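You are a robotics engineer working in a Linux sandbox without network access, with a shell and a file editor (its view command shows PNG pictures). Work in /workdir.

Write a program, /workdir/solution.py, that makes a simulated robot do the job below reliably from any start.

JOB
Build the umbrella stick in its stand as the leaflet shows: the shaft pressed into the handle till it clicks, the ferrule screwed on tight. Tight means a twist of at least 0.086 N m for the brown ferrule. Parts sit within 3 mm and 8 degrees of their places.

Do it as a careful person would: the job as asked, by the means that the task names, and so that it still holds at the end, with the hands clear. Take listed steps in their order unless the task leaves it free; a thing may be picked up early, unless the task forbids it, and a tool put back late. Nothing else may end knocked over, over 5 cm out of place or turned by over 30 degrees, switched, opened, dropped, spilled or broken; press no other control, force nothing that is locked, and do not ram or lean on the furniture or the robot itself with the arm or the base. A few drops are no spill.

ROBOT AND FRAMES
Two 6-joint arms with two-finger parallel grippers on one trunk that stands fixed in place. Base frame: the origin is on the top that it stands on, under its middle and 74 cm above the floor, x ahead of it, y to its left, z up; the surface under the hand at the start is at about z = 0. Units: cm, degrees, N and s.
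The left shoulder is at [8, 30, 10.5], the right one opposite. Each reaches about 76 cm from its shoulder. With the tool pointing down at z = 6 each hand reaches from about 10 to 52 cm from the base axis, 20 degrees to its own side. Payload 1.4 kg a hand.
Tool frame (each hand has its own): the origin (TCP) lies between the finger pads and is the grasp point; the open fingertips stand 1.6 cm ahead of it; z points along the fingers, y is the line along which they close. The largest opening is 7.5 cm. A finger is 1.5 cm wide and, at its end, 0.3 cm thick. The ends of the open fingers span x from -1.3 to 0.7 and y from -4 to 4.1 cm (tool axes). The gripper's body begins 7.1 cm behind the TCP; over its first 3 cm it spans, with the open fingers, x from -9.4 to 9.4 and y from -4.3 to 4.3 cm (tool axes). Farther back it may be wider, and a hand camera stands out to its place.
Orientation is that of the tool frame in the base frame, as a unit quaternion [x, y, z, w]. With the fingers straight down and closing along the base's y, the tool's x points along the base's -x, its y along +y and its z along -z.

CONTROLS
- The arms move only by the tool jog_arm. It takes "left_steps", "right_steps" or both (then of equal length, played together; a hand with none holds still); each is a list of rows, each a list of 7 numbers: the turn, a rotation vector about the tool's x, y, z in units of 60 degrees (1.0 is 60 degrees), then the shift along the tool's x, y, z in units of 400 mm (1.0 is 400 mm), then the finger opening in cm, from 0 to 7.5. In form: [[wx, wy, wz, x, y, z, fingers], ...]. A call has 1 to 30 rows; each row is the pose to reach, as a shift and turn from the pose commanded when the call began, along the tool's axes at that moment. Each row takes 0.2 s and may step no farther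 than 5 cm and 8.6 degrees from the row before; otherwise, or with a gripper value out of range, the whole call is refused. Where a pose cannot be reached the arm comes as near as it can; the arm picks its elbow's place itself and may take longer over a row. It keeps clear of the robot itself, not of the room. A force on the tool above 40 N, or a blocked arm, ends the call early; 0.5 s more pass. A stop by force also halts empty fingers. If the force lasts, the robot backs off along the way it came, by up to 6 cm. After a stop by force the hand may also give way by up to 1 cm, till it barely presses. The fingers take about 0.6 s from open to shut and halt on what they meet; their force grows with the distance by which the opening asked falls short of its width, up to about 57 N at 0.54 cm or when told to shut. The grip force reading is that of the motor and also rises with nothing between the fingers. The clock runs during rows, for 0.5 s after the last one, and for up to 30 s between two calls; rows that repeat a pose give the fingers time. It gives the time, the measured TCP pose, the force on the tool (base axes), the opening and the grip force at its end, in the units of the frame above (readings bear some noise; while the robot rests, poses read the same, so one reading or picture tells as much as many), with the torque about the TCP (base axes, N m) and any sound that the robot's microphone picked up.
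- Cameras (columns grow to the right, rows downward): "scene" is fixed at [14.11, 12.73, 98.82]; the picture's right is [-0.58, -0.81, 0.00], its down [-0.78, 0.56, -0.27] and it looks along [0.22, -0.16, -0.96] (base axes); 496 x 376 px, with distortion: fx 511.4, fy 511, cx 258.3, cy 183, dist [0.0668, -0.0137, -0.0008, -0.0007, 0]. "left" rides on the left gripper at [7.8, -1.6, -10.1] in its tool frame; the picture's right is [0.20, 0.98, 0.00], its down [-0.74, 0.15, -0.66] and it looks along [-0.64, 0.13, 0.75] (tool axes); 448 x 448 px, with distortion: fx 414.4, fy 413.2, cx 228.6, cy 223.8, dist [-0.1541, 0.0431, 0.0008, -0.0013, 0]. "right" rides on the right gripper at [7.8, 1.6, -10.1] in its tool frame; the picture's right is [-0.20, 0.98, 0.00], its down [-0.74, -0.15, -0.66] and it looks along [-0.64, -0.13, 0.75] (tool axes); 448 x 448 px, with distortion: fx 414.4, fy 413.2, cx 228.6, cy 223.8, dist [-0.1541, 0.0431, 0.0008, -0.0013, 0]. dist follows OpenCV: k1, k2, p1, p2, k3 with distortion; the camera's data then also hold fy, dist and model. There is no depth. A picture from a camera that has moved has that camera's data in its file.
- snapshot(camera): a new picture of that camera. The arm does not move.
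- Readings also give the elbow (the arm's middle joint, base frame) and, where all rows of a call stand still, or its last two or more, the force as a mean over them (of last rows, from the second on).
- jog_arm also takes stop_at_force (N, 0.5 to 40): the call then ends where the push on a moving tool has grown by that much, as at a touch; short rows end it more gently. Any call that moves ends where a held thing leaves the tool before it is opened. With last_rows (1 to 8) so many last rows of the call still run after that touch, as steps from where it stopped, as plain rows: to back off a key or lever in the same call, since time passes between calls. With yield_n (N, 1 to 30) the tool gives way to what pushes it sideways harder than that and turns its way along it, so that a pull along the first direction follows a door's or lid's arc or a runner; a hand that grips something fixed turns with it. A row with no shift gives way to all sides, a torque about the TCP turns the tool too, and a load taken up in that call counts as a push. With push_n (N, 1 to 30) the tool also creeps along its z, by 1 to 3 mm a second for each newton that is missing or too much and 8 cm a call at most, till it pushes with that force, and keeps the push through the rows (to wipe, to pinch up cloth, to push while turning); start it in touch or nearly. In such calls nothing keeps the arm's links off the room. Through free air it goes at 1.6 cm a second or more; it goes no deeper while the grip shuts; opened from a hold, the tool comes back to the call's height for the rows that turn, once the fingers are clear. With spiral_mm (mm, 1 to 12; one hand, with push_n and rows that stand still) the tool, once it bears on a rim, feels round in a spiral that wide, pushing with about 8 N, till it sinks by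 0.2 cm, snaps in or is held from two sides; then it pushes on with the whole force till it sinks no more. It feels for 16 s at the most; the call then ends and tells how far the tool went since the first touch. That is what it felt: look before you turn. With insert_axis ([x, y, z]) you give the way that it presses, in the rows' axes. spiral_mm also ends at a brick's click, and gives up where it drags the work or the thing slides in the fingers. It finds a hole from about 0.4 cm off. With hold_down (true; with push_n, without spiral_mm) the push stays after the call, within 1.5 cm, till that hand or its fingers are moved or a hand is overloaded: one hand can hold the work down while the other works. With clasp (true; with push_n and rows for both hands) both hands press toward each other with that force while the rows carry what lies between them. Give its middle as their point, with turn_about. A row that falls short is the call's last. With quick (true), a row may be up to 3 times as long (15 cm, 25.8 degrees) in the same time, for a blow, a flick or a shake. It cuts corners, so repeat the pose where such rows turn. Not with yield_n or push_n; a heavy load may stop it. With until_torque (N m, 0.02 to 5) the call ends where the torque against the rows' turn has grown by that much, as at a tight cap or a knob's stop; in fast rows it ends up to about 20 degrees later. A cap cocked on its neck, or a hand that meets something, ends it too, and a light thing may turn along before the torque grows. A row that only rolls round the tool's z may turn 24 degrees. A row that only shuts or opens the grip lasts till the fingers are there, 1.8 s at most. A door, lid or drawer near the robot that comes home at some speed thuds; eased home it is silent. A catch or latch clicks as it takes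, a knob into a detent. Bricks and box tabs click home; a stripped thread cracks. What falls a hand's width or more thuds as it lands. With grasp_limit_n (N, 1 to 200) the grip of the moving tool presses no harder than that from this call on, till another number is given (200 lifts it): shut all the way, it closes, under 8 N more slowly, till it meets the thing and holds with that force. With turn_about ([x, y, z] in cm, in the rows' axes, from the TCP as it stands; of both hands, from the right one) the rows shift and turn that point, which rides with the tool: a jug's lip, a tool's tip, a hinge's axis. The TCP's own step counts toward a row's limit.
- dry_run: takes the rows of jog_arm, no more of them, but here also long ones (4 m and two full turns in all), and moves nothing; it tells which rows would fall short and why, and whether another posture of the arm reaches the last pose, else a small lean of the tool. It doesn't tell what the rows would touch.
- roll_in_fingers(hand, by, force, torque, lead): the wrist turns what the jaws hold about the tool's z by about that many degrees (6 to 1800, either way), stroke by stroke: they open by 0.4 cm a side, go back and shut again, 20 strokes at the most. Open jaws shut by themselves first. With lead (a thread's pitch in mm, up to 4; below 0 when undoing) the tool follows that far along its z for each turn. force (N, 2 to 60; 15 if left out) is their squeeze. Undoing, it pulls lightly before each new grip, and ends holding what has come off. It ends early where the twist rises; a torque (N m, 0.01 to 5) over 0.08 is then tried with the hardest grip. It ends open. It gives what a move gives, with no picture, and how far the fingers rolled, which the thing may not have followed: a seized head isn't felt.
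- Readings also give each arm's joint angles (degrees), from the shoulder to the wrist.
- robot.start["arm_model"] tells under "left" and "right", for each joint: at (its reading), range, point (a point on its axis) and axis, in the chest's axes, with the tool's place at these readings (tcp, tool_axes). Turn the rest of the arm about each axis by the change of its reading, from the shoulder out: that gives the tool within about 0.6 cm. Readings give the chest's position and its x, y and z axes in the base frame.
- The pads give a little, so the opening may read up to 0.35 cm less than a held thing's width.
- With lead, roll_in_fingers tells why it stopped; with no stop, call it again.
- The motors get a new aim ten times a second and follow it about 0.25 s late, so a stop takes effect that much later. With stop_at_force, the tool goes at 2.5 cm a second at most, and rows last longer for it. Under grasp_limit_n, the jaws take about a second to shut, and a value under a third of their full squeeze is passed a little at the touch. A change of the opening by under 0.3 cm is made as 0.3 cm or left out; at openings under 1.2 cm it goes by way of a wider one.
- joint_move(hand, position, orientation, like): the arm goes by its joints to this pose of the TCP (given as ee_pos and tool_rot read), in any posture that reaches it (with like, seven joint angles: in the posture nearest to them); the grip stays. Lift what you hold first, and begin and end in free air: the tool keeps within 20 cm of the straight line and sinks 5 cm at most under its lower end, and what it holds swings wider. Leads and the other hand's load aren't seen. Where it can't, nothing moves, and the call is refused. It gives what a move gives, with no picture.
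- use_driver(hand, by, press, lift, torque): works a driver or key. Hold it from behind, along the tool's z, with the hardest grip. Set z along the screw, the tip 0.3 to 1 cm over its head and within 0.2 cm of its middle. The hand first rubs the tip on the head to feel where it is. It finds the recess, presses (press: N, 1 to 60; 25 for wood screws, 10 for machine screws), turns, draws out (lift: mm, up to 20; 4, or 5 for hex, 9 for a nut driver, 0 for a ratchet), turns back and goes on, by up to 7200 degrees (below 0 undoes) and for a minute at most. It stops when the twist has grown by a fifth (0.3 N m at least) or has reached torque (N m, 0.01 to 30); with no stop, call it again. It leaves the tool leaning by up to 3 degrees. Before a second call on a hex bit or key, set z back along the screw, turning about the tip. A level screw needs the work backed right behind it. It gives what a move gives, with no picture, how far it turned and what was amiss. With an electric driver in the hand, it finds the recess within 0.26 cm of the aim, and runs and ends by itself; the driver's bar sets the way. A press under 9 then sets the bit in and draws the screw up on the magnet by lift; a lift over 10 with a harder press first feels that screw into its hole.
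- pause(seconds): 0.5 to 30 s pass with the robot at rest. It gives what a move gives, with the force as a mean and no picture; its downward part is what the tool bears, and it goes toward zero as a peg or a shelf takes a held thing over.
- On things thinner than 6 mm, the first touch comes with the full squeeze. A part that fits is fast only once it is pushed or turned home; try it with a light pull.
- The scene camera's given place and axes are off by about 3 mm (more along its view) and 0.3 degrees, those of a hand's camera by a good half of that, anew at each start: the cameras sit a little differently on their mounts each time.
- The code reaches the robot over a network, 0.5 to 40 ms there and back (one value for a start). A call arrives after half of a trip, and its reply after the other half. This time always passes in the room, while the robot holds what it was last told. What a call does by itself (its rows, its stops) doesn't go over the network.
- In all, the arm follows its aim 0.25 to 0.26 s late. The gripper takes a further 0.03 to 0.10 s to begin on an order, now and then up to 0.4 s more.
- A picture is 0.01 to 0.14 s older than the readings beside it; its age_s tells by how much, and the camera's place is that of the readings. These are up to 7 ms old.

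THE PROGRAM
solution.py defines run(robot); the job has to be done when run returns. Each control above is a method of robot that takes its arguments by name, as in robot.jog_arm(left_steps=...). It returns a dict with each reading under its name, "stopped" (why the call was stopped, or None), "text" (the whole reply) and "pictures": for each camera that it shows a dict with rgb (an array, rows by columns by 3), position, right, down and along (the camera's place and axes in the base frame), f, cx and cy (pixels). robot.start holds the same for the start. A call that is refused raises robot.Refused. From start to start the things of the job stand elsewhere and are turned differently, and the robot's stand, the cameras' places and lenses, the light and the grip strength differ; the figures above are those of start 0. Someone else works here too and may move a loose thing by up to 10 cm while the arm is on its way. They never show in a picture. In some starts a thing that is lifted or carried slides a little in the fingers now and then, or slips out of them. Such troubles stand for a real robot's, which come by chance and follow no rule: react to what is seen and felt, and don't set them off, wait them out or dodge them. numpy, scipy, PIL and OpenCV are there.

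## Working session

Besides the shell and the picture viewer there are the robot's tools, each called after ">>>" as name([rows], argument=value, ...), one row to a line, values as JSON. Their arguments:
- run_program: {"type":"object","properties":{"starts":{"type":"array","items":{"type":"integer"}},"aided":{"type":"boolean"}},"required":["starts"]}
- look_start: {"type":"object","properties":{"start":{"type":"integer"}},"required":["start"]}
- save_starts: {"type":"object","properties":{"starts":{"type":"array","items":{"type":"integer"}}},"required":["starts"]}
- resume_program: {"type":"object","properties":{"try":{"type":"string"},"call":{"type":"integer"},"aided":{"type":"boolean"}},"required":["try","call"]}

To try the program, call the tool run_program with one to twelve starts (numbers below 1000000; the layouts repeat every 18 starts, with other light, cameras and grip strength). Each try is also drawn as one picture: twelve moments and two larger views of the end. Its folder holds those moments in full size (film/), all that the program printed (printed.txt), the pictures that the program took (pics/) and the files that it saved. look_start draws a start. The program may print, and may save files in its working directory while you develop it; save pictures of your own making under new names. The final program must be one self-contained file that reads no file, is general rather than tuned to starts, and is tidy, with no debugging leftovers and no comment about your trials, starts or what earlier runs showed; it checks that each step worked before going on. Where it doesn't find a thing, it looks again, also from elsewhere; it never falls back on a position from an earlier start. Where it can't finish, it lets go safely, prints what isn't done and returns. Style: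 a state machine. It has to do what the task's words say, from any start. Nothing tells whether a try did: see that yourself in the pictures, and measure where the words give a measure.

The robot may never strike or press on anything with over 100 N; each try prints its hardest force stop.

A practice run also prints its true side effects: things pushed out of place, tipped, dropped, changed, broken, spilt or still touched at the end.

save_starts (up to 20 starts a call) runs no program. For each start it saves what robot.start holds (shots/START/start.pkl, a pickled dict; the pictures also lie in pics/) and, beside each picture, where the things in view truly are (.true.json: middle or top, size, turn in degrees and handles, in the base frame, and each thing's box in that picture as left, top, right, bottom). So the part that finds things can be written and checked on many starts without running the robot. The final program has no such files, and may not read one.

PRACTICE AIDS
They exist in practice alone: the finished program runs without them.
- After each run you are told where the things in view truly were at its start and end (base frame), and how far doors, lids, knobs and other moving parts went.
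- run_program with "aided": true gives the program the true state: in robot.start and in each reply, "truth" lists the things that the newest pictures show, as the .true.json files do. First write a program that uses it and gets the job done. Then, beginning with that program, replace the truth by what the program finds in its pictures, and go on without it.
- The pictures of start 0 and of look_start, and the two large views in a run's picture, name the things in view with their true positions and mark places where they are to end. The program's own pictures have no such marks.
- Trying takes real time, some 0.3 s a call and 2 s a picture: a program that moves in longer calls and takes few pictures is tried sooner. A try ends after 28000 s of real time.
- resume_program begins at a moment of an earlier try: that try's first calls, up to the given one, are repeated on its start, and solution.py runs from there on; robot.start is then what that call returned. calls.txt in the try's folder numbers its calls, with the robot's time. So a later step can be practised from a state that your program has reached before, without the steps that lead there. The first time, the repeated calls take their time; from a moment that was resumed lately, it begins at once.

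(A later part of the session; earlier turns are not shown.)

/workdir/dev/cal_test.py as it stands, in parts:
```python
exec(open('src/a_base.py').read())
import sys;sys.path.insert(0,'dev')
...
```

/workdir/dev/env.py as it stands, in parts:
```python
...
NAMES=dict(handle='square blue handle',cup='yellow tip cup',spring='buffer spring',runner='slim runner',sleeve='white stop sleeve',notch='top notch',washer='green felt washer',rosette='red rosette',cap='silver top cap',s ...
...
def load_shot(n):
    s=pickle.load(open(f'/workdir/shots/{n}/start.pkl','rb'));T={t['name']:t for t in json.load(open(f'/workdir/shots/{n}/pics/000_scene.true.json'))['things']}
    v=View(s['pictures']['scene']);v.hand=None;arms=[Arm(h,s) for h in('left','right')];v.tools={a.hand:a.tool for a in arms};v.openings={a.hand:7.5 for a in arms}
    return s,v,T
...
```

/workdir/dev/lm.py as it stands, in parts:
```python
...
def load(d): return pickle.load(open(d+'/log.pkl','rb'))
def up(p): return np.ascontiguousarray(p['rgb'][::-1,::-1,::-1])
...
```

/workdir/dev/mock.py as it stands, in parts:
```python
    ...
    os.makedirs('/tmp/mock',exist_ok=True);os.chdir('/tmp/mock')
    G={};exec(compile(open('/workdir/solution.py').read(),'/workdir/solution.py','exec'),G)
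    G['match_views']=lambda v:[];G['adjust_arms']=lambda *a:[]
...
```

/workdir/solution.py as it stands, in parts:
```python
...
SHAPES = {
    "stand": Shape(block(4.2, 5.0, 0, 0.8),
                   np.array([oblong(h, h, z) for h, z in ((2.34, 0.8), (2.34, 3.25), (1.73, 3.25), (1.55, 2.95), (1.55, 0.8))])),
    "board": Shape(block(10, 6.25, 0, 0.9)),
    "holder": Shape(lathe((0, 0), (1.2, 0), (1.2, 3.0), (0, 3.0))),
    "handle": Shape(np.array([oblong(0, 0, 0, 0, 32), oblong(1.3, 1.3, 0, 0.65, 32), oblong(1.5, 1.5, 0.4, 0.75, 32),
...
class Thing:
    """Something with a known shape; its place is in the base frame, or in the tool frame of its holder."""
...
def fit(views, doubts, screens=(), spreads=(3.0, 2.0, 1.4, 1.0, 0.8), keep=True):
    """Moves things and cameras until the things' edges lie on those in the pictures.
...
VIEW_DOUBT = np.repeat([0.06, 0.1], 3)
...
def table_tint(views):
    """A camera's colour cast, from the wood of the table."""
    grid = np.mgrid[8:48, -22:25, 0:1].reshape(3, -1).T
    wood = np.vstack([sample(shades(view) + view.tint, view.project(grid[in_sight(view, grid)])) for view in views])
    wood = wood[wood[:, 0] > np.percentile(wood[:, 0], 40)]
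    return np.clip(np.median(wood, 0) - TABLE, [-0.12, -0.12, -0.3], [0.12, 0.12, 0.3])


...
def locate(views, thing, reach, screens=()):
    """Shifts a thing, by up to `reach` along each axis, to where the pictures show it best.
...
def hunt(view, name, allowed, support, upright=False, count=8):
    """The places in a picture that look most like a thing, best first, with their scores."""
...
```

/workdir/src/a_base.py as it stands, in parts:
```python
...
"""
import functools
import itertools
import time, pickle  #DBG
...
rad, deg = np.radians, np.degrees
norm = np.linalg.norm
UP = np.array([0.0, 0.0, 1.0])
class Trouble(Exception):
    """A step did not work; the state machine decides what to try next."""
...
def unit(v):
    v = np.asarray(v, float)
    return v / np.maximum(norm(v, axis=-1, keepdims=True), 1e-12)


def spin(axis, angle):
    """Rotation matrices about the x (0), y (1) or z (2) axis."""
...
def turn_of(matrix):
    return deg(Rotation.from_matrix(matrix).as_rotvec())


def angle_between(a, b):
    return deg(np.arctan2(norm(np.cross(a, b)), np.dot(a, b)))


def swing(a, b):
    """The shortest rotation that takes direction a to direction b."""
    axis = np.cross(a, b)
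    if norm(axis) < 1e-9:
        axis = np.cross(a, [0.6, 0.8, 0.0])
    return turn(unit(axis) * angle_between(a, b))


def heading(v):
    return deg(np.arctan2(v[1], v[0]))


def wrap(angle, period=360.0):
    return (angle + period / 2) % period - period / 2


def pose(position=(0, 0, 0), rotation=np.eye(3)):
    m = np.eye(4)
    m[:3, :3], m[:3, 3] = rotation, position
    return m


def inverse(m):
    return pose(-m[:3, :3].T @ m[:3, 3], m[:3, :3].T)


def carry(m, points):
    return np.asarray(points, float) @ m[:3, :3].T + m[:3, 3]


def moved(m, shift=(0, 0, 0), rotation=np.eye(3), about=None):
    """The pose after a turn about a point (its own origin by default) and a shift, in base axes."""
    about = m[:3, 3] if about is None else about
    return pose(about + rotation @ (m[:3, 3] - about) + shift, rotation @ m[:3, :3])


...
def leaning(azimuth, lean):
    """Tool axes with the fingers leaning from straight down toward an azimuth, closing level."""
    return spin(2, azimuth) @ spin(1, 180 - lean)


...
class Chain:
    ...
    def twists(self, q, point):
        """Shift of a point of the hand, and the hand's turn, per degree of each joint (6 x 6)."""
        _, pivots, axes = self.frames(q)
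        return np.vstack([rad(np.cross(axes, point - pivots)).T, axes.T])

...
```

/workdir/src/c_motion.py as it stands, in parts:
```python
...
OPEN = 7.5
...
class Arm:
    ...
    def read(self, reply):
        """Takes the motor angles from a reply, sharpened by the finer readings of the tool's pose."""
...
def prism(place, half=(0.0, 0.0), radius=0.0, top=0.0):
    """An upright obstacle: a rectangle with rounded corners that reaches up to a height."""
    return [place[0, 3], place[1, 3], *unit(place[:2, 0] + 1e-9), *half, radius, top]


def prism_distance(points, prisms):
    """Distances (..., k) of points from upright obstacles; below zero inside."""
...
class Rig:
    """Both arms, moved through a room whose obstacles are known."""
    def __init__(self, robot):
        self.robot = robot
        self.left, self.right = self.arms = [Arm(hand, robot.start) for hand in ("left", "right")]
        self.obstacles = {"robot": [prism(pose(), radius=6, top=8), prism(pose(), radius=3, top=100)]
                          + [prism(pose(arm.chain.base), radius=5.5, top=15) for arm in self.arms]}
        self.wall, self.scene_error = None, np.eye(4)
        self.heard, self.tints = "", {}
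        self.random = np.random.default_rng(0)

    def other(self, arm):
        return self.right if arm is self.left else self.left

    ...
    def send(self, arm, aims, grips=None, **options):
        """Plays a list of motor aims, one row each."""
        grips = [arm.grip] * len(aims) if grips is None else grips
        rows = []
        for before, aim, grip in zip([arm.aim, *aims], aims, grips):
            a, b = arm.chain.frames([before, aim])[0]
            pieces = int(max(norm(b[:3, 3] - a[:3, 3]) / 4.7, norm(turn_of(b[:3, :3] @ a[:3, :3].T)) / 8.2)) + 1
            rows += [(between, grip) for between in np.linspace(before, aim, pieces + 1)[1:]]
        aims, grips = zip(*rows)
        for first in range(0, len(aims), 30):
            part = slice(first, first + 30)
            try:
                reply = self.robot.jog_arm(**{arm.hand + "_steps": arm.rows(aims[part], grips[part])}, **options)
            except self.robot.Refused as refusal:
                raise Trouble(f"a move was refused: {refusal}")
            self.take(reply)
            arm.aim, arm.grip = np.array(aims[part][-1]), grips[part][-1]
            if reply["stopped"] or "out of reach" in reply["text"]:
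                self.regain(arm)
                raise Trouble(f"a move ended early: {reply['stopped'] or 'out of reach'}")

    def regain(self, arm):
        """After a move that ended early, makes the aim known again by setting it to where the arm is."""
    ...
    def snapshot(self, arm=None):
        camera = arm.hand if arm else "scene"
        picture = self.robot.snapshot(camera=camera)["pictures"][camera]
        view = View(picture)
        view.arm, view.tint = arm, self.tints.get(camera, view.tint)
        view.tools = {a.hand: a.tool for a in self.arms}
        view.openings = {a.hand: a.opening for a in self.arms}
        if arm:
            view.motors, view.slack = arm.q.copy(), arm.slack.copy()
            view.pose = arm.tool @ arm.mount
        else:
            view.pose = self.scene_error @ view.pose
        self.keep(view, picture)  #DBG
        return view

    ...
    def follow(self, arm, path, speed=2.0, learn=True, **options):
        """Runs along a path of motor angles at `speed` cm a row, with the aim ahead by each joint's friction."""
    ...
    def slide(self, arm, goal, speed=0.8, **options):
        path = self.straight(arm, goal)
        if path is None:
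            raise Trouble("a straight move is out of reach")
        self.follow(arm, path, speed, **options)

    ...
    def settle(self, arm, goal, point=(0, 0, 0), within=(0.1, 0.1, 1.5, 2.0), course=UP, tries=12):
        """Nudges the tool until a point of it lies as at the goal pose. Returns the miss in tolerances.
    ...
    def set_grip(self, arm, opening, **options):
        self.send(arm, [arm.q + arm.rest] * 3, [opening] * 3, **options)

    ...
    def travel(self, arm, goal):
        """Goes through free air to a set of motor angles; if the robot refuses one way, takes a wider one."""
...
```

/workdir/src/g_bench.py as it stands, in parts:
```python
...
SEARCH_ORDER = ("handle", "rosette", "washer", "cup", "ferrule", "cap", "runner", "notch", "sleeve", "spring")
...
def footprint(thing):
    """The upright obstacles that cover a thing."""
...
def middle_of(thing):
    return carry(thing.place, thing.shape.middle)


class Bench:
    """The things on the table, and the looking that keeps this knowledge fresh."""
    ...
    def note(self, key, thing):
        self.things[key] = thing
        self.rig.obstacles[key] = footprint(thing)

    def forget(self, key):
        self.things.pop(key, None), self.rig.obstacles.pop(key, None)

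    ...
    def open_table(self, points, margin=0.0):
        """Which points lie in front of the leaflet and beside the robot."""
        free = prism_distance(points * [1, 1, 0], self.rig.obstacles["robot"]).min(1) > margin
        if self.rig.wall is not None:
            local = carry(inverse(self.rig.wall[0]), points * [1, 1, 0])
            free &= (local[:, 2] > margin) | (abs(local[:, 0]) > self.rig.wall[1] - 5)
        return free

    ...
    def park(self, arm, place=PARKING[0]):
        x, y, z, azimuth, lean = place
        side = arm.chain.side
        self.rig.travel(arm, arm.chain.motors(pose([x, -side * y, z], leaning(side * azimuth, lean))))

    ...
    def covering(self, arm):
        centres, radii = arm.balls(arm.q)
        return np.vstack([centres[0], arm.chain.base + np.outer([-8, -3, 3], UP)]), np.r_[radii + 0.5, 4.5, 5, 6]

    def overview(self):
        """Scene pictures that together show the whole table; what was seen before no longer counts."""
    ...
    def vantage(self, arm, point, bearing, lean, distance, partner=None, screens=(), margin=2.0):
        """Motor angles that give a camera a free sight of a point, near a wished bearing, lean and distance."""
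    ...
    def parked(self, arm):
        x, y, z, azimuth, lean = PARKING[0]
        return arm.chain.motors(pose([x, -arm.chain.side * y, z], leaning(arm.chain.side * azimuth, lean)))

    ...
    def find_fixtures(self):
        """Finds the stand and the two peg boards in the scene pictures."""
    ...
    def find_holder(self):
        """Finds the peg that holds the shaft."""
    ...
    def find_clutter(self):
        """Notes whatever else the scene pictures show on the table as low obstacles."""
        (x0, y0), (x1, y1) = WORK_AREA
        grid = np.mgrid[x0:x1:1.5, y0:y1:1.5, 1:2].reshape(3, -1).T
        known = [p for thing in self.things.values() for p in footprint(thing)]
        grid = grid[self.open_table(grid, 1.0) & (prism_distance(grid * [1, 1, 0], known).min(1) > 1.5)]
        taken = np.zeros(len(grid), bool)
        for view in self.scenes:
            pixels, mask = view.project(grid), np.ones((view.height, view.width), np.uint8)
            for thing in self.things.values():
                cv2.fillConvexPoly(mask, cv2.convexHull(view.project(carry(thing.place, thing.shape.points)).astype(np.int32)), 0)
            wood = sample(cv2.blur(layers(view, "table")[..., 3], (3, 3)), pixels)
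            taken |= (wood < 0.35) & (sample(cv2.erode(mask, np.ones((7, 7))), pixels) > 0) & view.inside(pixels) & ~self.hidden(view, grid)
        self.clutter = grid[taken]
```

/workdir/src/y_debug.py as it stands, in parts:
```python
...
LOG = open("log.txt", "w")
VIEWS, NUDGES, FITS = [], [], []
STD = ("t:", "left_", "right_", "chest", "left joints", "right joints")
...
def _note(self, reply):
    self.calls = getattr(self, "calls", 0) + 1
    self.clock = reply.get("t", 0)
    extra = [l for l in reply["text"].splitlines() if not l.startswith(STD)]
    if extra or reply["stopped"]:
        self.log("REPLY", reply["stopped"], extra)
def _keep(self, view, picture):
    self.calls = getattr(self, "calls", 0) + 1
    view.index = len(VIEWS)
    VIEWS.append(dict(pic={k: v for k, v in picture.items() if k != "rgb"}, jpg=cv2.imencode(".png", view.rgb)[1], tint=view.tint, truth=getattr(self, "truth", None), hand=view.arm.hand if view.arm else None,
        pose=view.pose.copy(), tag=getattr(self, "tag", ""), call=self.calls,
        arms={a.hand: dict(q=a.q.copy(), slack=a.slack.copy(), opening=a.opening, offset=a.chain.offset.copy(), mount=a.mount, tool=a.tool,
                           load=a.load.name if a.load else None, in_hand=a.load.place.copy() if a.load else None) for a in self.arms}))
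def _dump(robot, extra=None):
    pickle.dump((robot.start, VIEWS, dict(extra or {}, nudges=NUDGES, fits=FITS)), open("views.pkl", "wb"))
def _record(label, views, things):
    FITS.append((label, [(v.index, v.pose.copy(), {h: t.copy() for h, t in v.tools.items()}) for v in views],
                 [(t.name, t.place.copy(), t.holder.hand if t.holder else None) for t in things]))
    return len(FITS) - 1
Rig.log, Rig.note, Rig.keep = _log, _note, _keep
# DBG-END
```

View /workdir/v/a.png

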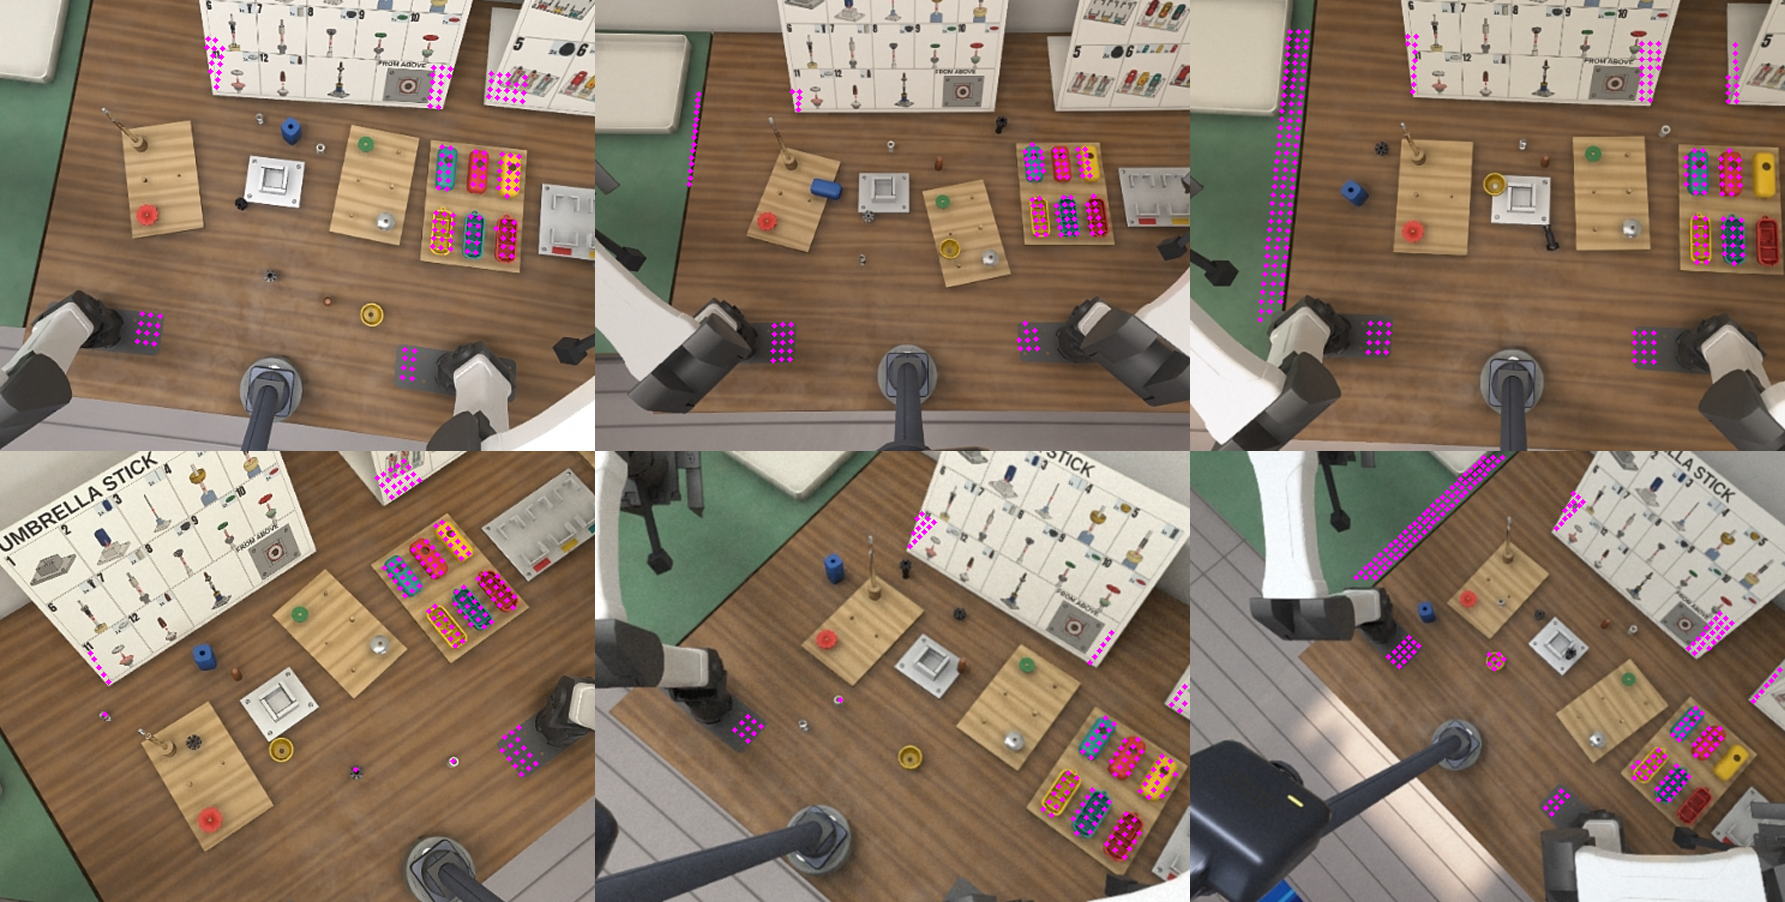

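```bash
cd /workdir && python3 - <<'E'
s=open('src/c_motion.py').read()
s=s.replace('''                          + [prism(pose(arm.chain.base), radius=5.5, top=15) for arm in self.arms]}''','''                          + [prism(pose(arm.chain.base), radius=5.0, top=15) for arm in self.arms]
                          + [prism(pose(arm.chain.base), (3.8, 10), top=0.6) for arm in self.arms]}''')
open('src/c_motion.py','w').write(s)
s=open('src/g_bench.py').read()
s=s.replace("self.rig.wall[1] - 5)","self.rig.wall[1] - 2)")
s=s.replace("        self.clutter = grid[taken]\n",'''        self.clutter = grid[taken & (prism_distance(grid * [1, 1, 0], self.rig.obstacles["robot"]).min(1) > 3)]

    def mind_clutter(self, point):
        near = self.clutter[norm(self.clutter - point, axis=1) < 16]
        self.rig.obstacles["clutter"] = [prism(pose(cell), radius=1.3, top=2.8) for cell in near]
''')
open('src/g_bench.py','w').write(s)
s=open('src/a_base.py').read()
s=s.replace("import functools\n","import collections\nimport enum\nimport functools\n")
open('src/a_base.py','w').write(s)
s=open('src/y_debug.py').read()
s=s.replace('''    self.clock = reply.get("t", 0)
''','''    self.clock = reply.get("t", 0)
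    self.truth = reply.get("truth", getattr(self, "truth", None))
    STATES.append((self.calls, {a.hand: (a.q.copy(), np.array(reply[a.hand + "_force"]), np.array(reply[a.hand + "_torque"]), a.opening, reply[a.hand + "_grip_force"]) for a in self.arms}))
''').replace("VIEWS, NUDGES, FITS = [], [], []","VIEWS, NUDGES, FITS, STATES, AIMS = [], [], [], [], {}").replace("nudges=NUDGES, fits=FITS)","nudges=NUDGES, fits=FITS, states=STATES, aims=AIMS)")
s=s.replace("# DBG-END",'''import sys, types, base64, zlib
def _module():
    m = types.ModuleType(__name__); m.__dict__.update(globals()); sys.modules[__name__] = m
def _checkpoint(job, state):
    _module()
    rig, bench = job.rig, job.bench
    saved = rig.robot, bench.views, bench.scenes
    rig.robot, bench.views, bench.scenes = None, [], []
    open(f"ck_{rig.calls:04d}_{state.name}_{job.name}.pkl", "wb").write(pickle.dumps((job, state.name)))
    rig.robot, bench.views, bench.scenes = saved
def _resume(robot, blob):
    _module()
    job, state = pickle.loads(zlib.decompress(base64.b64decode(blob)))
    job.rig.robot = robot
    return job, State[state]
def _truth(rig, name):
    full = dict(handle='square blue handle',cup='yellow tip cup',spring='buffer spring',runner='slim runner',sleeve='white stop sleeve',notch='top notch',washer='green felt washer',rosette='red rosette',cap='silver top cap',shaft='short shaft',ferrule='brown ferrule').get(name)
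    return [(t["centre"], t["tilt"], t["yaw"]) for t in getattr(rig, "truth", None) or [] if t["name"] == full]
RESUME = None
STOP_AFTER = None
# DBG-END''')
s=s.replace('''    view.index = len(VIEWS)
''','''    view.index = len(VIEWS)
''')
open('src/y_debug.py','w').write(s)
s=open('src/c_motion.py').read()
s=s.replace('''            arm.aim, arm.grip = np.array(aims[part][-1]), grips[part][-1]
''','''            arm.aim, arm.grip = np.array(aims[part][-1]), grips[part][-1]
            AIMS[self.calls] = arm.hand, arm.aim.copy(), options  #DBG
''')
s=s.replace('''        picture = self.robot.snapshot(camera=camera)["pictures"][camera]
''','''        reply = self.robot.snapshot(camera=camera)
        self.truth = reply.get("truth")  #DBG
        picture = reply["pictures"][camera]
''')
open('src/c_motion.py','w').write(s)
E
cat > src/h_plan.py <<'E'


# ------------------------------------------------------------------------------ planning grasps

TIP = np.array([0.15, 0.0, 1.6])        # the middle of the fingers' end edge, in the tool frame
SHAFT_FOOT, SHOULDER_HEIGHT, TIP_HEIGHT = 3.4, 16.8, 20.9

# Height of the fingertips on the part, its width there, the squeeze (N), and the height of its seat in the stand.
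Part = collections.namedtuple("Part", "grip width squeeze seat")
PARTS = {"handle": Part(3.6, 3.0, 25, 0.8), "shaft": Part(4.8, 0.77, 200, SHAFT_FOOT), "cup": Part(0.8, 3.8, 8, 6.4),
         "spring": Part(1.2, 1.2, 8, 6.67), "runner": Part(3.2, 2.26, 15, 9.27), "sleeve": Part(1.0, 1.38, 15, 13.67),
         "notch": Part(0.65, 2.36, 15, 16.8), "washer": Part(-0.25, 2.8, 7, 18.1), "rosette": Part(-0.25, 3.72, 7, 18.4),
         "cap": Part(-0.25, 3.2, 8, 18.7), "ferrule": Part(0.9, 1.6, 12, 19.5)}
REVERSIBLE = ("spring", "sleeve", "washer", "rosette")
Grasp = collections.namedtuple("Grasp", "arm hold opening hover")


def hold_on(name, azimuth, lean, depth=0.0):
    """A tool pose in a part's own frame."""
    rotation = leaning(azimuth, lean)
    return pose(UP * PARTS[name].grip - rotation @ (TIP - depth * UP), rotation)


def lean_of(tool):
    """The fingers' lean from straight down, below zero when the camera's side is up."""
    return deg(np.arctan2(-tool[2, 0], -tool[2, 2]))


def azimuth_of(tool):
    return heading(np.cross(tool[:3, 1], UP))


def squared_up(thing):
    """Turns a part's frame within its symmetry, so that its y axis is as level as can be and it points upward."""
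    place = thing.place
    if thing.name in REVERSIBLE and place[2, 2] < -0.3:
        place = place @ pose(2 * thing.shape.middle, spin(0, 180))
    yaw = heading(place[2, :2]) if place[2, 2] < 0.995 else 0.0
    return place @ pose(rotation=spin(2, 90 * round(yaw / 90) if thing.name == "handle" else yaw))


class Planner:
    """Chooses how to take a part so that it can be brought to its place."""

    def __init__(self, rig, bench):
        self.rig, self.bench = rig, bench

    def reaches(self, arm, tools, opening, skip=()):
        """The arm's gaps at some tool poses with the other arm parked, or None if one is out of reach."""
        motors = [arm.chain.motors(tool, 2.5) for tool in tools]
        if any(q is None for q in motors):
            return None
        partner = self.bench.parked(self.rig.other(arm))
        gaps = [self.rig.gaps(arm, q, skip, opening, False, partner) for q in motors]
        return np.min(gaps, (1, 2))

    def stance(self, arm, name, hold, heights):
        """The part's upright pose over the stand, at height zero, in which an arm brings it there best."""
        stand = self.bench.things["stand"].place
        radial = heading(stand[:3, 3] - arm.chain.base) - azimuth_of(hold)
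        yaws = radial + np.array([0, 12, -12, 25, -25, 40, -40])
        if name == "handle":
            yaws = sorted(heading(stand[:3, 0]) + np.arange(4) * 90, key=lambda yaw: abs(wrap(yaw - radial)))[:2]
        for yaw in yaws:
            place = pose(stand[:3, 3], spin(2, yaw))
            gaps = self.reaches(arm, [moved(place, UP * z) @ hold for z in heights], PARTS[name].width + 1,
                                ("stick", "stand", name))
            if gaps is not None and gaps.min() > 0.6:
                return place
        return None

    def heights(self, name):
        """The lowest and the highest that a part's foot has to get over the stand."""
        seat = PARTS[name].seat
        return (seat, seat + 6.5) if name in ("handle", "shaft") else (max(seat, 10.0), TIP_HEIGHT + 2.5)

    def holds(self, thing, direct):
        """Ways to take a part, each with a cost: direct ones suit its way onto the stick, the others only lift it."""
        name, place = thing.name, squared_up(thing)
        lying = place[2, 2] < 0.5
        frames = [place] + [place @ pose(2 * thing.shape.middle, spin(0, 180))] * (lying and name in REVERSIBLE)
        azimuths = range(0, 360, 90 if name == "handle" or lying else 12)
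        leans = {57: 0, 60: 0.5, 54: 0.5} if name == "shaft" else {38: 0, 32: 0.6, 44: 0.6}
        if lying:
            leans = {60: 0, 56: 0.3, 64: 0.6}
        if not direct:
            leans = {90: 0, 75: 0.3, 105: 0.3} if lying else {15: 0, 0: 0.5, 30: 0.3, -15: 1}
        for frame, azimuth, lean, depth in itertools.product(frames, azimuths, leans, (0.3, 0, -0.2) if lying else (0, -0.25)):
            hold = hold_on(name, azimuth, lean, depth)
            tool = frame @ hold
            if -36 < lean_of(tool) < 62 and abs(tool[2, 1]) < 0.3:
                yield leans[lean] + 4 * abs(tool[2, 1]) - 3 * depth, frame, hold

    def grasp(self, thing, direct=True):
        """The best grasp of a part and its gap to its neighbours, or None. Sets the part's frame to suit."""
        name, options = thing.name, []
        self.bench.mind_clutter(middle_of(thing))
        for (cost, frame, hold), arm in itertools.product(self.holds(thing, direct), self.rig.arms):
            tool = frame @ hold
            q = arm.chain.motors(tool, 4.0)
            if q is not None:
                options.append((cost + (q[5] / 70) ** 2 + 8 / arm.chain.room(q), arm, frame, hold))
        best, fits = None, {}
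        for cost, arm, frame, hold in sorted(options, key=lambda option: option[0]):
            if best is not None and cost > best[0]:
                break
            tool, skip = frame @ hold, (name, "holder") if name == "shaft" else (name,)
            rise = -5.5 * tool[:3, 2] + UP if name == "shaft" and frame[2, 2] > 0.5 else 4.5 * UP - 2 * tool[:3, 2]
            for spare in (1.7, 1.0):
                opening = PARTS[name].width + spare
                gaps = self.reaches(arm, [moved(tool, rise * s) for s in (0, 0.18, 0.55, 1)] + [moved(tool, 5.5 * UP)], opening, skip)
                if gaps is None or gaps.min() < 0.1:
                    continue
                key = arm.hand, round(lean_of(hold))
                if direct and key not in fits:
                    fits[key] = self.stance(arm, name, hold, self.heights(name)) is not None
                total = cost + 5 * max(0, 1.0 - gaps[1:].min()) + 6 * max(0, 0.25 - gaps[0]) + 1.7 - spare
                if fits.get(key, True) and (best is None or total < best[0]):
                    best = total, frame, Grasp(arm, hold, opening, rise), gaps[1:].min()
        if best is None:
            return None, 0.0
        thing.place = best[1]
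        return best[2], best[3]

    def free_spots(self, name):
        """Places on the bare table with room all round, the roomiest first."""
        grid = np.mgrid[16:47:2, -20:31:2, 0:1].reshape(3, -1).T.astype(float)
        grid = grid[self.bench.open_table(grid, 5.0)]
        others = [p for key, group in self.rig.obstacles.items() if key not in (name, "clutter") for p in group]
        others += [prism(pose(cell), radius=1.3, top=3) for cell in self.bench.clutter]
        room = np.minimum(prism_distance(grid, others).min(1), norm(grid - self.bench.things["stand"].place[:3, 3], axis=1) - 6)
        order = np.argsort(0.03 * norm(grid - (28, 0, 0), axis=1) - np.minimum(room, 6))
        return grid[order][room[order] > 2.5]
E
cat > src/i_job.py <<'E'


# ---------------------------------------------------------------------------------- the job

State = enum.Enum("State", "WAKE CALIBRATE SURVEY NEXT FIND PICK SET_ASIDE SEAT PRESS THREAD SCREW CHECK RECOVER FINISH")
MOUNTING = {"handle": State.SEAT, "shaft": State.PRESS, "ferrule": State.SCREW}
IN_HAND = np.array([0.25, 0.1, 0.25, 2.0, 5.0, 2.0])


class Job:
    """The state machine. Each state is the method of its name and returns the state that follows."""

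    def __init__(self, robot):
        self.rig = Rig(robot)
        self.bench = Bench(self.rig)
        self.planner = Planner(self.rig, self.bench)
        self.todo, self.name = list(PARTS), None
        self.arm, self.direct = None, True
        self.target = None
        self.troubles = collections.Counter()

    def work(self, state=State.WAKE):
        while state is not None:
            self.rig.log("==", state.name, self.name)  #DBG
            self.rig.tag = f"{state.name} {self.name}"  #DBG
            if hasattr(self.rig, "calls"): _checkpoint(self, state)  #DBG
            if STOP_AFTER and STOP_AFTER == (state.name, self.name): return  #DBG
            try:
                state = getattr(self, state.name.lower())()
            except Trouble as trouble:
                self.rig.log("TROUBLE", trouble)  #DBG
                print(f"{self.name or 'Survey'}: {trouble}.")
                self.troubles[self.name] += 1
                state = State.RECOVER if state is not State.FINISH else None

    # -- getting to know the table

    def wake(self):
        """Lifts both hands straight up, clear of anything that may stand near them, and finds the stand."""
        for arm in self.rig.arms:
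            x, y, z = arm.tool[:3, 3]
            if z < 20:
                self.rig.follow(arm, [arm.chain.motors(pose([x, y, h], leaning(0, np.interp(h, [13, 16, 25], [0, 14, 40]))), -3)
                                      for h in np.linspace(z + 1, 25, 12)], 1.5)
                self.rig.regain(arm)
        self.rig.obstacles["shaft"] = [prism(pose([35, 0, 0]), (20, 34), top=18.6)]
        self.bench.things.clear()
        self.bench.overview()
        self.bench.find_fixtures()
        return State.CALIBRATE

    def calibrate(self):
        self.bench.calibrate()
        self.bench.find_holder()
        for name in SEARCH_ORDER:
            self.bench.find(name, self.bench.scenes)
        self.bench.find_clutter()
        return State.NEXT

    def next(self):
        if not self.todo:
            return State.FINISH
        self.name, self.direct = self.todo[0], True
        return State.PICK if self.name in self.bench.things else State.FIND

    def find(self):
        self.bench.forget(self.name)
        self.bench.overview()
        if not self.bench.find(self.name, self.bench.scenes):
            raise Trouble("it is not to be seen")
        return State.PICK

    # -- taking a part

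    def glance(self, arm, thing, reach):
        """Corrects a resting part's place from one picture. Returns its score."""
        view, screens = self.rig.snapshot(arm), self.bench.screens(thing.name, middle_of(thing))
        before = thing.place
        score = locate([view], thing, (reach, reach, 0), screens)[0]
        fit([view], {thing: [0.2, 0.2, 0.04, 1, 1, 3], view: VIEW_DOUBT}, screens, keep=False)
        self.rig.log("glance", _record("glance", [view], [thing]), round(score, 2), thing.place[:3, 3] - before[:3, 3], turn_of(thing.place[:3, :3] @ before[:3, :3].T), _truth(self.rig, thing.name))  #DBG
        return score

    def pick(self):
        rig, name = self.rig, self.name
        thing, part = self.bench.things[name], PARTS[name]
        grasp, room = self.planner.grasp(thing, self.direct)
        if grasp is None and self.direct:
            self.direct = False
            grasp, room = self.planner.grasp(thing, False)
        if grasp is None:
            raise Trouble("no hand can get at it")
        arm = self.arm = grasp.arm
        rig.log("grasp", arm.hand, self.direct, "lean %.0f world %.0f az %.0f room %.2f open %.1f" % (lean_of(grasp.hold), lean_of(thing.place @ grasp.hold), azimuth_of(thing.place @ grasp.hold), room, grasp.opening), thing.place[:3, 3])  #DBG
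        self.bench.park(rig.other(arm))
        arm.grip = OPEN
        rig.travel(arm, arm.chain.motors(moved(thing.place @ grasp.hold, grasp.hover), 0.5))
        if self.glance(arm, thing, 0.6) < 0.25:
            return State.FIND
        arm.grip = grasp.opening
        rig.slide(arm, moved(thing.place @ grasp.hold, 0.4 * grasp.hover), 0.8)
        if self.glance(arm, thing, 0.3) < 0.2:
            return State.FIND
        rig.slide(arm, thing.place @ grasp.hold, 0.5)
        rig.settle(arm, thing.place @ grasp.hold, TIP, (0.12, 0.1, 1.5, 2.0), tries=5)
        rig.set_grip(arm, 0.0, grasp_limit_n=part.squeeze)
        rig.set_grip(arm, 0.0)
        rig.log("gripped", arm.opening, STATES[-1][1][arm.hand][4])  #DBG
        held = Thing(name, inverse(arm.tool) @ thing.place, arm)
        if abs(arm.opening - part.width + 0.1) > 0.5:
            raise Trouble("the fingers did not close on it")
        arm.load = held
        self.bench.forget(name)
        rig.slide(arm, moved(arm.tool, 5.0 * UP), 0.6)
        view = rig.snapshot(arm)
        before = held.place  #DBG
        score = locate([view], held, (0.3, 0.2, 0.3))[0]
        fit([view], {held: IN_HAND})
        rig.log("lifted", _record("lifted", [view], [held]), arm.opening, round(score, 2), held.place[:3, 3] - before[:3, 3], turn_of(held.place[:3, :3] @ before[:3, :3].T), _truth(rig, name))  #DBG
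        self.check_hold()
        return MOUNTING.get(name, State.THREAD) if self.direct else State.SET_ASIDE

    def check_hold(self):
        if self.arm.opening < PARTS[self.name].width - 0.55:
            self.arm.load = None
            raise Trouble("it slipped out of the fingers")

    # -- bringing a part to the stand

    def mate(self, height, course=UP, level=None):
        """The tool pose that has the held part in line with the target, its foot at a height.

        With a course, it stands off the line by what the course makes up on its way down to a level.
        """
        held, target = self.arm.load, self.target.place
        now = (self.arm.tool @ held.place)[:3, :3]
        rotation = swing(now[:, 2], target[:3, 2]) @ now
        if self.name == "handle":
            rotation = spin(2, wrap(heading(target[:3, 0]) - heading(rotation[:, 0]), 90)) @ rotation
        level = height if level is None else level
        point = target[:3, 3] + target[:3, 2] * (level - target[2, 3]) / target[2, 2] + course / course[2] * (height - level)
        return pose(point, rotation) @ inverse(held.place)

    def foot(self):
        return (self.arm.tool @ self.arm.load.place)[:3, 3]

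    def bring(self, level):
        """Carries the part over the stand, and sets the other hand's camera to watch it meet its target at a level."""
        rig, arm = self.rig, self.arm
        hold = inverse(arm.load.place)
        stance = self.planner.stance(arm, self.name, hold, self.planner.heights(self.name))
        if stance is None:
            raise Trouble("it sits in the fingers so that it cannot be brought to the stand")
        rig.travel(arm, arm.chain.motors(moved(stance, UP * (level + 2.5)) @ hold))
        self.check_hold()
        helper, working = rig.other(arm), arm.chain.motors(moved(stance, UP * level) @ hold)
        bearing = azimuth_of(stance @ hold) - 90 * arm.chain.side
        point = stance[:3, 3] + UP * (level + 0.5)
        helper.grip = OPEN
        rig.travel(helper, self.bench.vantage(helper, point, bearing, 50 if level > 10 else 38, 20, working)[1])
        rig.slide(arm, self.mate(level + 0.8), 0.6)

    def measure(self, reach=0.0):
        """Finds the held part and its target in both hands' pictures."""
        rig, held, target = self.rig, self.arm.load, self.target
        views = [rig.snapshot(self.arm), rig.snapshot(rig.other(self.arm))]
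        before = held.place, target.place  #DBG
        if reach:
            locate(views, held, (reach, 0.15, reach), [target])
            locate(views, target, (reach, reach, 0.15), [held])
        support = fit(views, {held: IN_HAND * 0.5, target: [0.15, 0.15, 0.1, 0.3, 0.3, 1.0], views[1]: 2 * VIEW_DOUBT})
        rig.log("measure", _record("measure", views, [held, target]), "held", held.place[:3, 3] - before[0][:3, 3], turn_of(held.place[:3, :3] @ before[0][:3, :3].T), "target", target.place[:3, 3] - before[1][:3, 3], np.array([v[0] for v in support.values()]),  #DBG
                "rel", carry(inverse(target.place), self.foot()), "tilt %.1f" % angle_between((self.arm.tool @ held.place)[:3, 2], target.place[:3, 2]), _truth(rig, held.name))  #DBG

    def course(self):
        """The direction in which the held part's foot sinks when only the shoulder moves."""
        return self.arm.chain.twists(self.arm.links, self.foot())[:3, 1]

    def line_up(self, level, play, tilt, gap=0.3):
        """Brings the foot to just over a level, so that sinking by the shoulder alone takes it into its target."""
        arm, foot = self.arm, self.arm.load.place[:3, 3]
        for attempt in range(6):
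            self.measure(0.45 if attempt == 0 else 0.0)
            foot, goal = arm.load.place[:3, 3], self.mate(level() + gap, self.course(), level())
            within = (play, 0.6 * gap, tilt, 1.5 if self.name == "handle" else 10)
            if self.rig.settle(arm, goal, foot, within, self.course(), 0) <= 1.2:
                return
            self.rig.settle(arm, goal, foot, within, self.course())

    def sink(self, depth):
        """Lowers the part by the shoulder alone. Returns how far it went."""
        arm, start = self.arm, self.foot()[2]
        angle = -depth / self.course()[2]
        aims = np.tile(arm.q + arm.rest, (6, 1))
        aims[:, 1] = arm.q[1] + arm.lag[1, 1] + angle * np.array([0.3, 0.55, 0.8, 1, 1, 1])
        self.rig.send(arm, aims)
        self.rig.log("sank", (start - self.foot()[2]).round(2), "of", depth, arm.force)  #DBG
        return start - self.foot()[2]

    def let_go(self, spare=1.4):
        """Opens the fingers and backs away from the stand."""
        rig, arm = self.rig, self.arm
        rig.set_grip(arm, min(OPEN, PARTS[self.name].width + spare))
        arm.load = None
        back = -unit(np.cross(arm.tool[:3, 1], UP))
        rig.slide(arm, moved(arm.tool, 5 * back + 0.5 * UP), 0.8)

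    def seat(self):
        """Sets the handle into the stand's socket."""
        rig, arm, stand = self.rig, self.arm, self.bench.things["stand"]
        self.target = Thing("stand", stand.place)
        self.bring(3.25)
        self.line_up(lambda: self.target.place[2, 3] + 3.25, 0.07, 1.5)
        self.sink(0.9)
        rig.slide(arm, self.mate(self.target.place[2, 3] + 0.7), 0.3, learn=False)
        self.measure()
        self.let_go()
        return State.CHECK

    def press(self):
        """Puts the shaft into the handle and presses it home."""
        rig, arm = self.rig, self.arm
        self.target = Thing("handle", self.bench.things["stand"].place @ pose(0.8 * UP))
        self.bring(6.4)
        self.line_up(lambda: self.target.place[2, 3] + 5.6, 0.03, 1.2)
        self.sink(0.9)
        self.measure()
        rig.slide(arm, self.mate(self.target.place[2, 3] + 2.6), 0.3, learn=False)
        self.measure()
        axis = (arm.chain.frames(arm.aim)[0][:3, :3].T @ -UP).tolist()
        for force in (12, 25):
            rig.send(arm, [arm.aim] * 20, push_n=force, insert_axis=axis)
            rig.log("pushed", self.foot(), arm.force)  #DBG
            rig.regain(arm)
            self.measure()
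        self.let_go()
        return State.CHECK

    def thread(self):
        """Puts a ring over the shaft's tip and leads it down to its seat."""
        rig, arm, part = self.rig, self.arm, PARTS[self.name]
        self.target = Thing("shaft", self.bench.things["stand"].place @ pose(SHAFT_FOOT * UP))
        self.bring(TIP_HEIGHT)
        base = lambda: self.target.place[2, 3] - SHAFT_FOOT
        self.line_up(lambda: base() + TIP_HEIGHT, 0.03 if part.seat > 16 else 0.06, 1.5)
        self.sink(0.9)
        self.measure()
        lowest = max(part.seat + 0.6, TIP_HEIGHT - 9.6 - part.grip)
        if lowest < SHOULDER_HEIGHT:
            rig.slide(arm, self.mate(base() + SHOULDER_HEIGHT + 0.5), 0.4, learn=False)
            self.line_up(lambda: base() + SHOULDER_HEIGHT, 0.05, 1.5)
            self.sink(0.9)
            self.measure()
        rig.slide(arm, self.mate(base() + lowest), 0.5, learn=False)
        self.measure()
        self.let_go()
        return State.CHECK

    def screw(self):
        return State.FINISH

    def set_aside(self):
        raise Trouble("not yet")

    def check(self):
        rig, stand = self.rig, self.bench.things["stand"]
        views = [rig.snapshot(arm) for arm in rig.arms]
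        rig.log("check", views[0].index, _truth(rig, self.name))  #DBG
        self.todo.remove(self.name)
        rig.obstacles["stick"] = [p for name in PARTS if name not in self.todo
                                  for p in footprint(Thing(name, stand.place @ pose(UP * PARTS[name].seat)))]
        return State.NEXT

    def recover(self):
        return None

    def finish(self):
        return None


def run(robot):
    # DBG-BEGIN
    try:
        if RESUME:
            job, state = _resume(robot, RESUME)
            return job.work(state)
        return Job(robot).work()
    finally:
        _dump(robot)
    # DBG-END
    Job(robot).work()
E
cat > dev/build.py <<'E'
"""build.py [final] [resume RUN PATTERN] [stop STATE NAME] [extra FILE]"""
import sys,glob,re,base64,zlib
a=sys.argv[1:];fs=sorted(glob.glob('/workdir/src/[a-x]_*.py'));s=''.join(open(f).read() for f in fs)
if 'final' in a:
    s=re.sub(r'[ ]*# DBG-BEGIN.*?# DBG-END\n','',s,flags=re.S);s=''.join(l for l in s.splitlines(True) if '#DBG' not in l)
else:
    s+=open('/workdir/src/y_debug.py').read()
    if 'resume' in a:
        i=a.index('resume');d=glob.glob(f'/workdir/runs/{a[i+1]}*')[0];f=sorted(glob.glob(f'{d}/ck_*{a[i+2]}*.pkl'))[0]
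        s+='RESUME = %r\n'%base64.b64encode(zlib.compress(open(f,'rb').read())).decode();print(d.split('/')[-1],f.split('/')[-1])
    if 'stop' in a: i=a.index('stop');s+='STOP_AFTER = (%r, %r)\n'%(a[i+1],a[i+2])
    if 'extra' in a: s+=open(a[a.index('extra')+1]).read()
compile(s,'solution.py','exec');open('/workdir/solution.py','w').write(s)
E
python3 dev/build.py
cat > dev/plan_test.py <<'E'
exec(open('/workdir/dev/env.py').read())
def truth_bench(n):
    s,v,T=load_shot(n)
    class R: start=s
    rig=Rig(R);b=Bench(rig);rig.log=lambda *a:None;b.scenes=[v];v.balls=[b.covering(a) for a in rig.arms]
    c=lambda k:np.array(T[NAMES[k]]['centre'])
    v.tint=table_tint([v]);st=hunt(v,'stand',lambda p:(p[:,0]<48)&(abs(p[:,1])<12),lambda *a:0.,True,2)[0][1];b.note('stand',Thing('stand',pose(st.place[:3,3])))
    for k,p,q,ang in(('board 1','washer','cap',heading([13,6])),('board 2','shaft','rosette',0)):
        if NAMES[p] not in T or NAMES[q] not in T: return None
        R_=spin(2,heading(c(p)-c(q))-ang);b.note(k,Thing('board',pose((c(p)-R_@[6.5,3,0])*[1,1,0],R_)))
    b.note('holder',Thing('holder',pose([*c('shaft')[:2],.9])))
    for k in PARTS:
        if NAMES[k] not in T: continue
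        t=T[NAMES[k]];R_=spin(2,t['yaw'])@spin(0,t['tilt'])
        b.note(k,Thing(k,pose(c(k)-R_@SHAPES[k].middle,R_)))
    x=st.place[0,3]+25.6 if st.place[0,3]>32 else 57.5
    rig.wall=pose([60.6 if st.place[0,3]>32 else 55.6,0,13.3],np.c_[[0,-1,0],[.5,0,.866],[-.866,0,.5]]),26
    b.find_clutter();return rig,b
if __name__=='__main__':
  for n in (map(int,sys.argv[1:]) if sys.argv[1:] else range(18)):
    r=truth_bench(n)
    if r is None: print(n,'hidden');continue
    rig,b=r;P=Planner(rig,b);o=[];t0=time.time();done=[]
    for k in PARTS:
        if k in b.things:
            g,room=P.grasp(b.things[k])
            if g is None: g2,room=P.grasp(b.things[k],False);o.append('%s:%s'%(k.upper(),'aside%.1f'%room if g2 else 'NONE'))
            else: o.append('%s:%s%.0f/%.1f'%(k[:3],g.arm.hand[0],lean_of(g.hold),min(room,2)))
        b.forget(k);done.append(k);rig.obstacles['stick']=[p for m in done for p in footprint(Thing(m,b.things['stand'].place@pose(UP*PARTS[m].seat)))]
    print(n,'%.0fs'%(time.time()-t0),*o)
E
python3 dev/plan_test.py
```

```text
Traceback (most recent call last):
  File "/workdir/dev/plan_test.py", line 26, in <module>
    g,room=P.grasp(b.things[k])
           ~~~~~~~^^^^^^^^^^^^^
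  File "/workdir/src/h_plan.py", line 98, in grasp
    for (cost, frame, hold), arm in itertools.product(self.holds(thing, direct), self.rig.arms):
                                    ~~~~~~~~~~~~~~~~~^^^^^^^^^^^^^^^^^^^^^^^^^^^^^^^^^^^^^^^^^^
  File "/workdir/src/h_plan.py", line 81, in holds
    frames = [place] + [place @ pose(2 * thing.shape.middle, spin(0, 180))] * (lying and name in REVERSIBLE)
                       ~~~~~~~~~~~~~~~~~~~~~~~~~~~~~~~~~~~~~~~~~~~~~~~~~~~~~^~~~~~~~~~~~~~~~~~~~~~~~~~~~~~~~
TypeError: can't multiply sequence by non-int of type 'numpy.bool'
```

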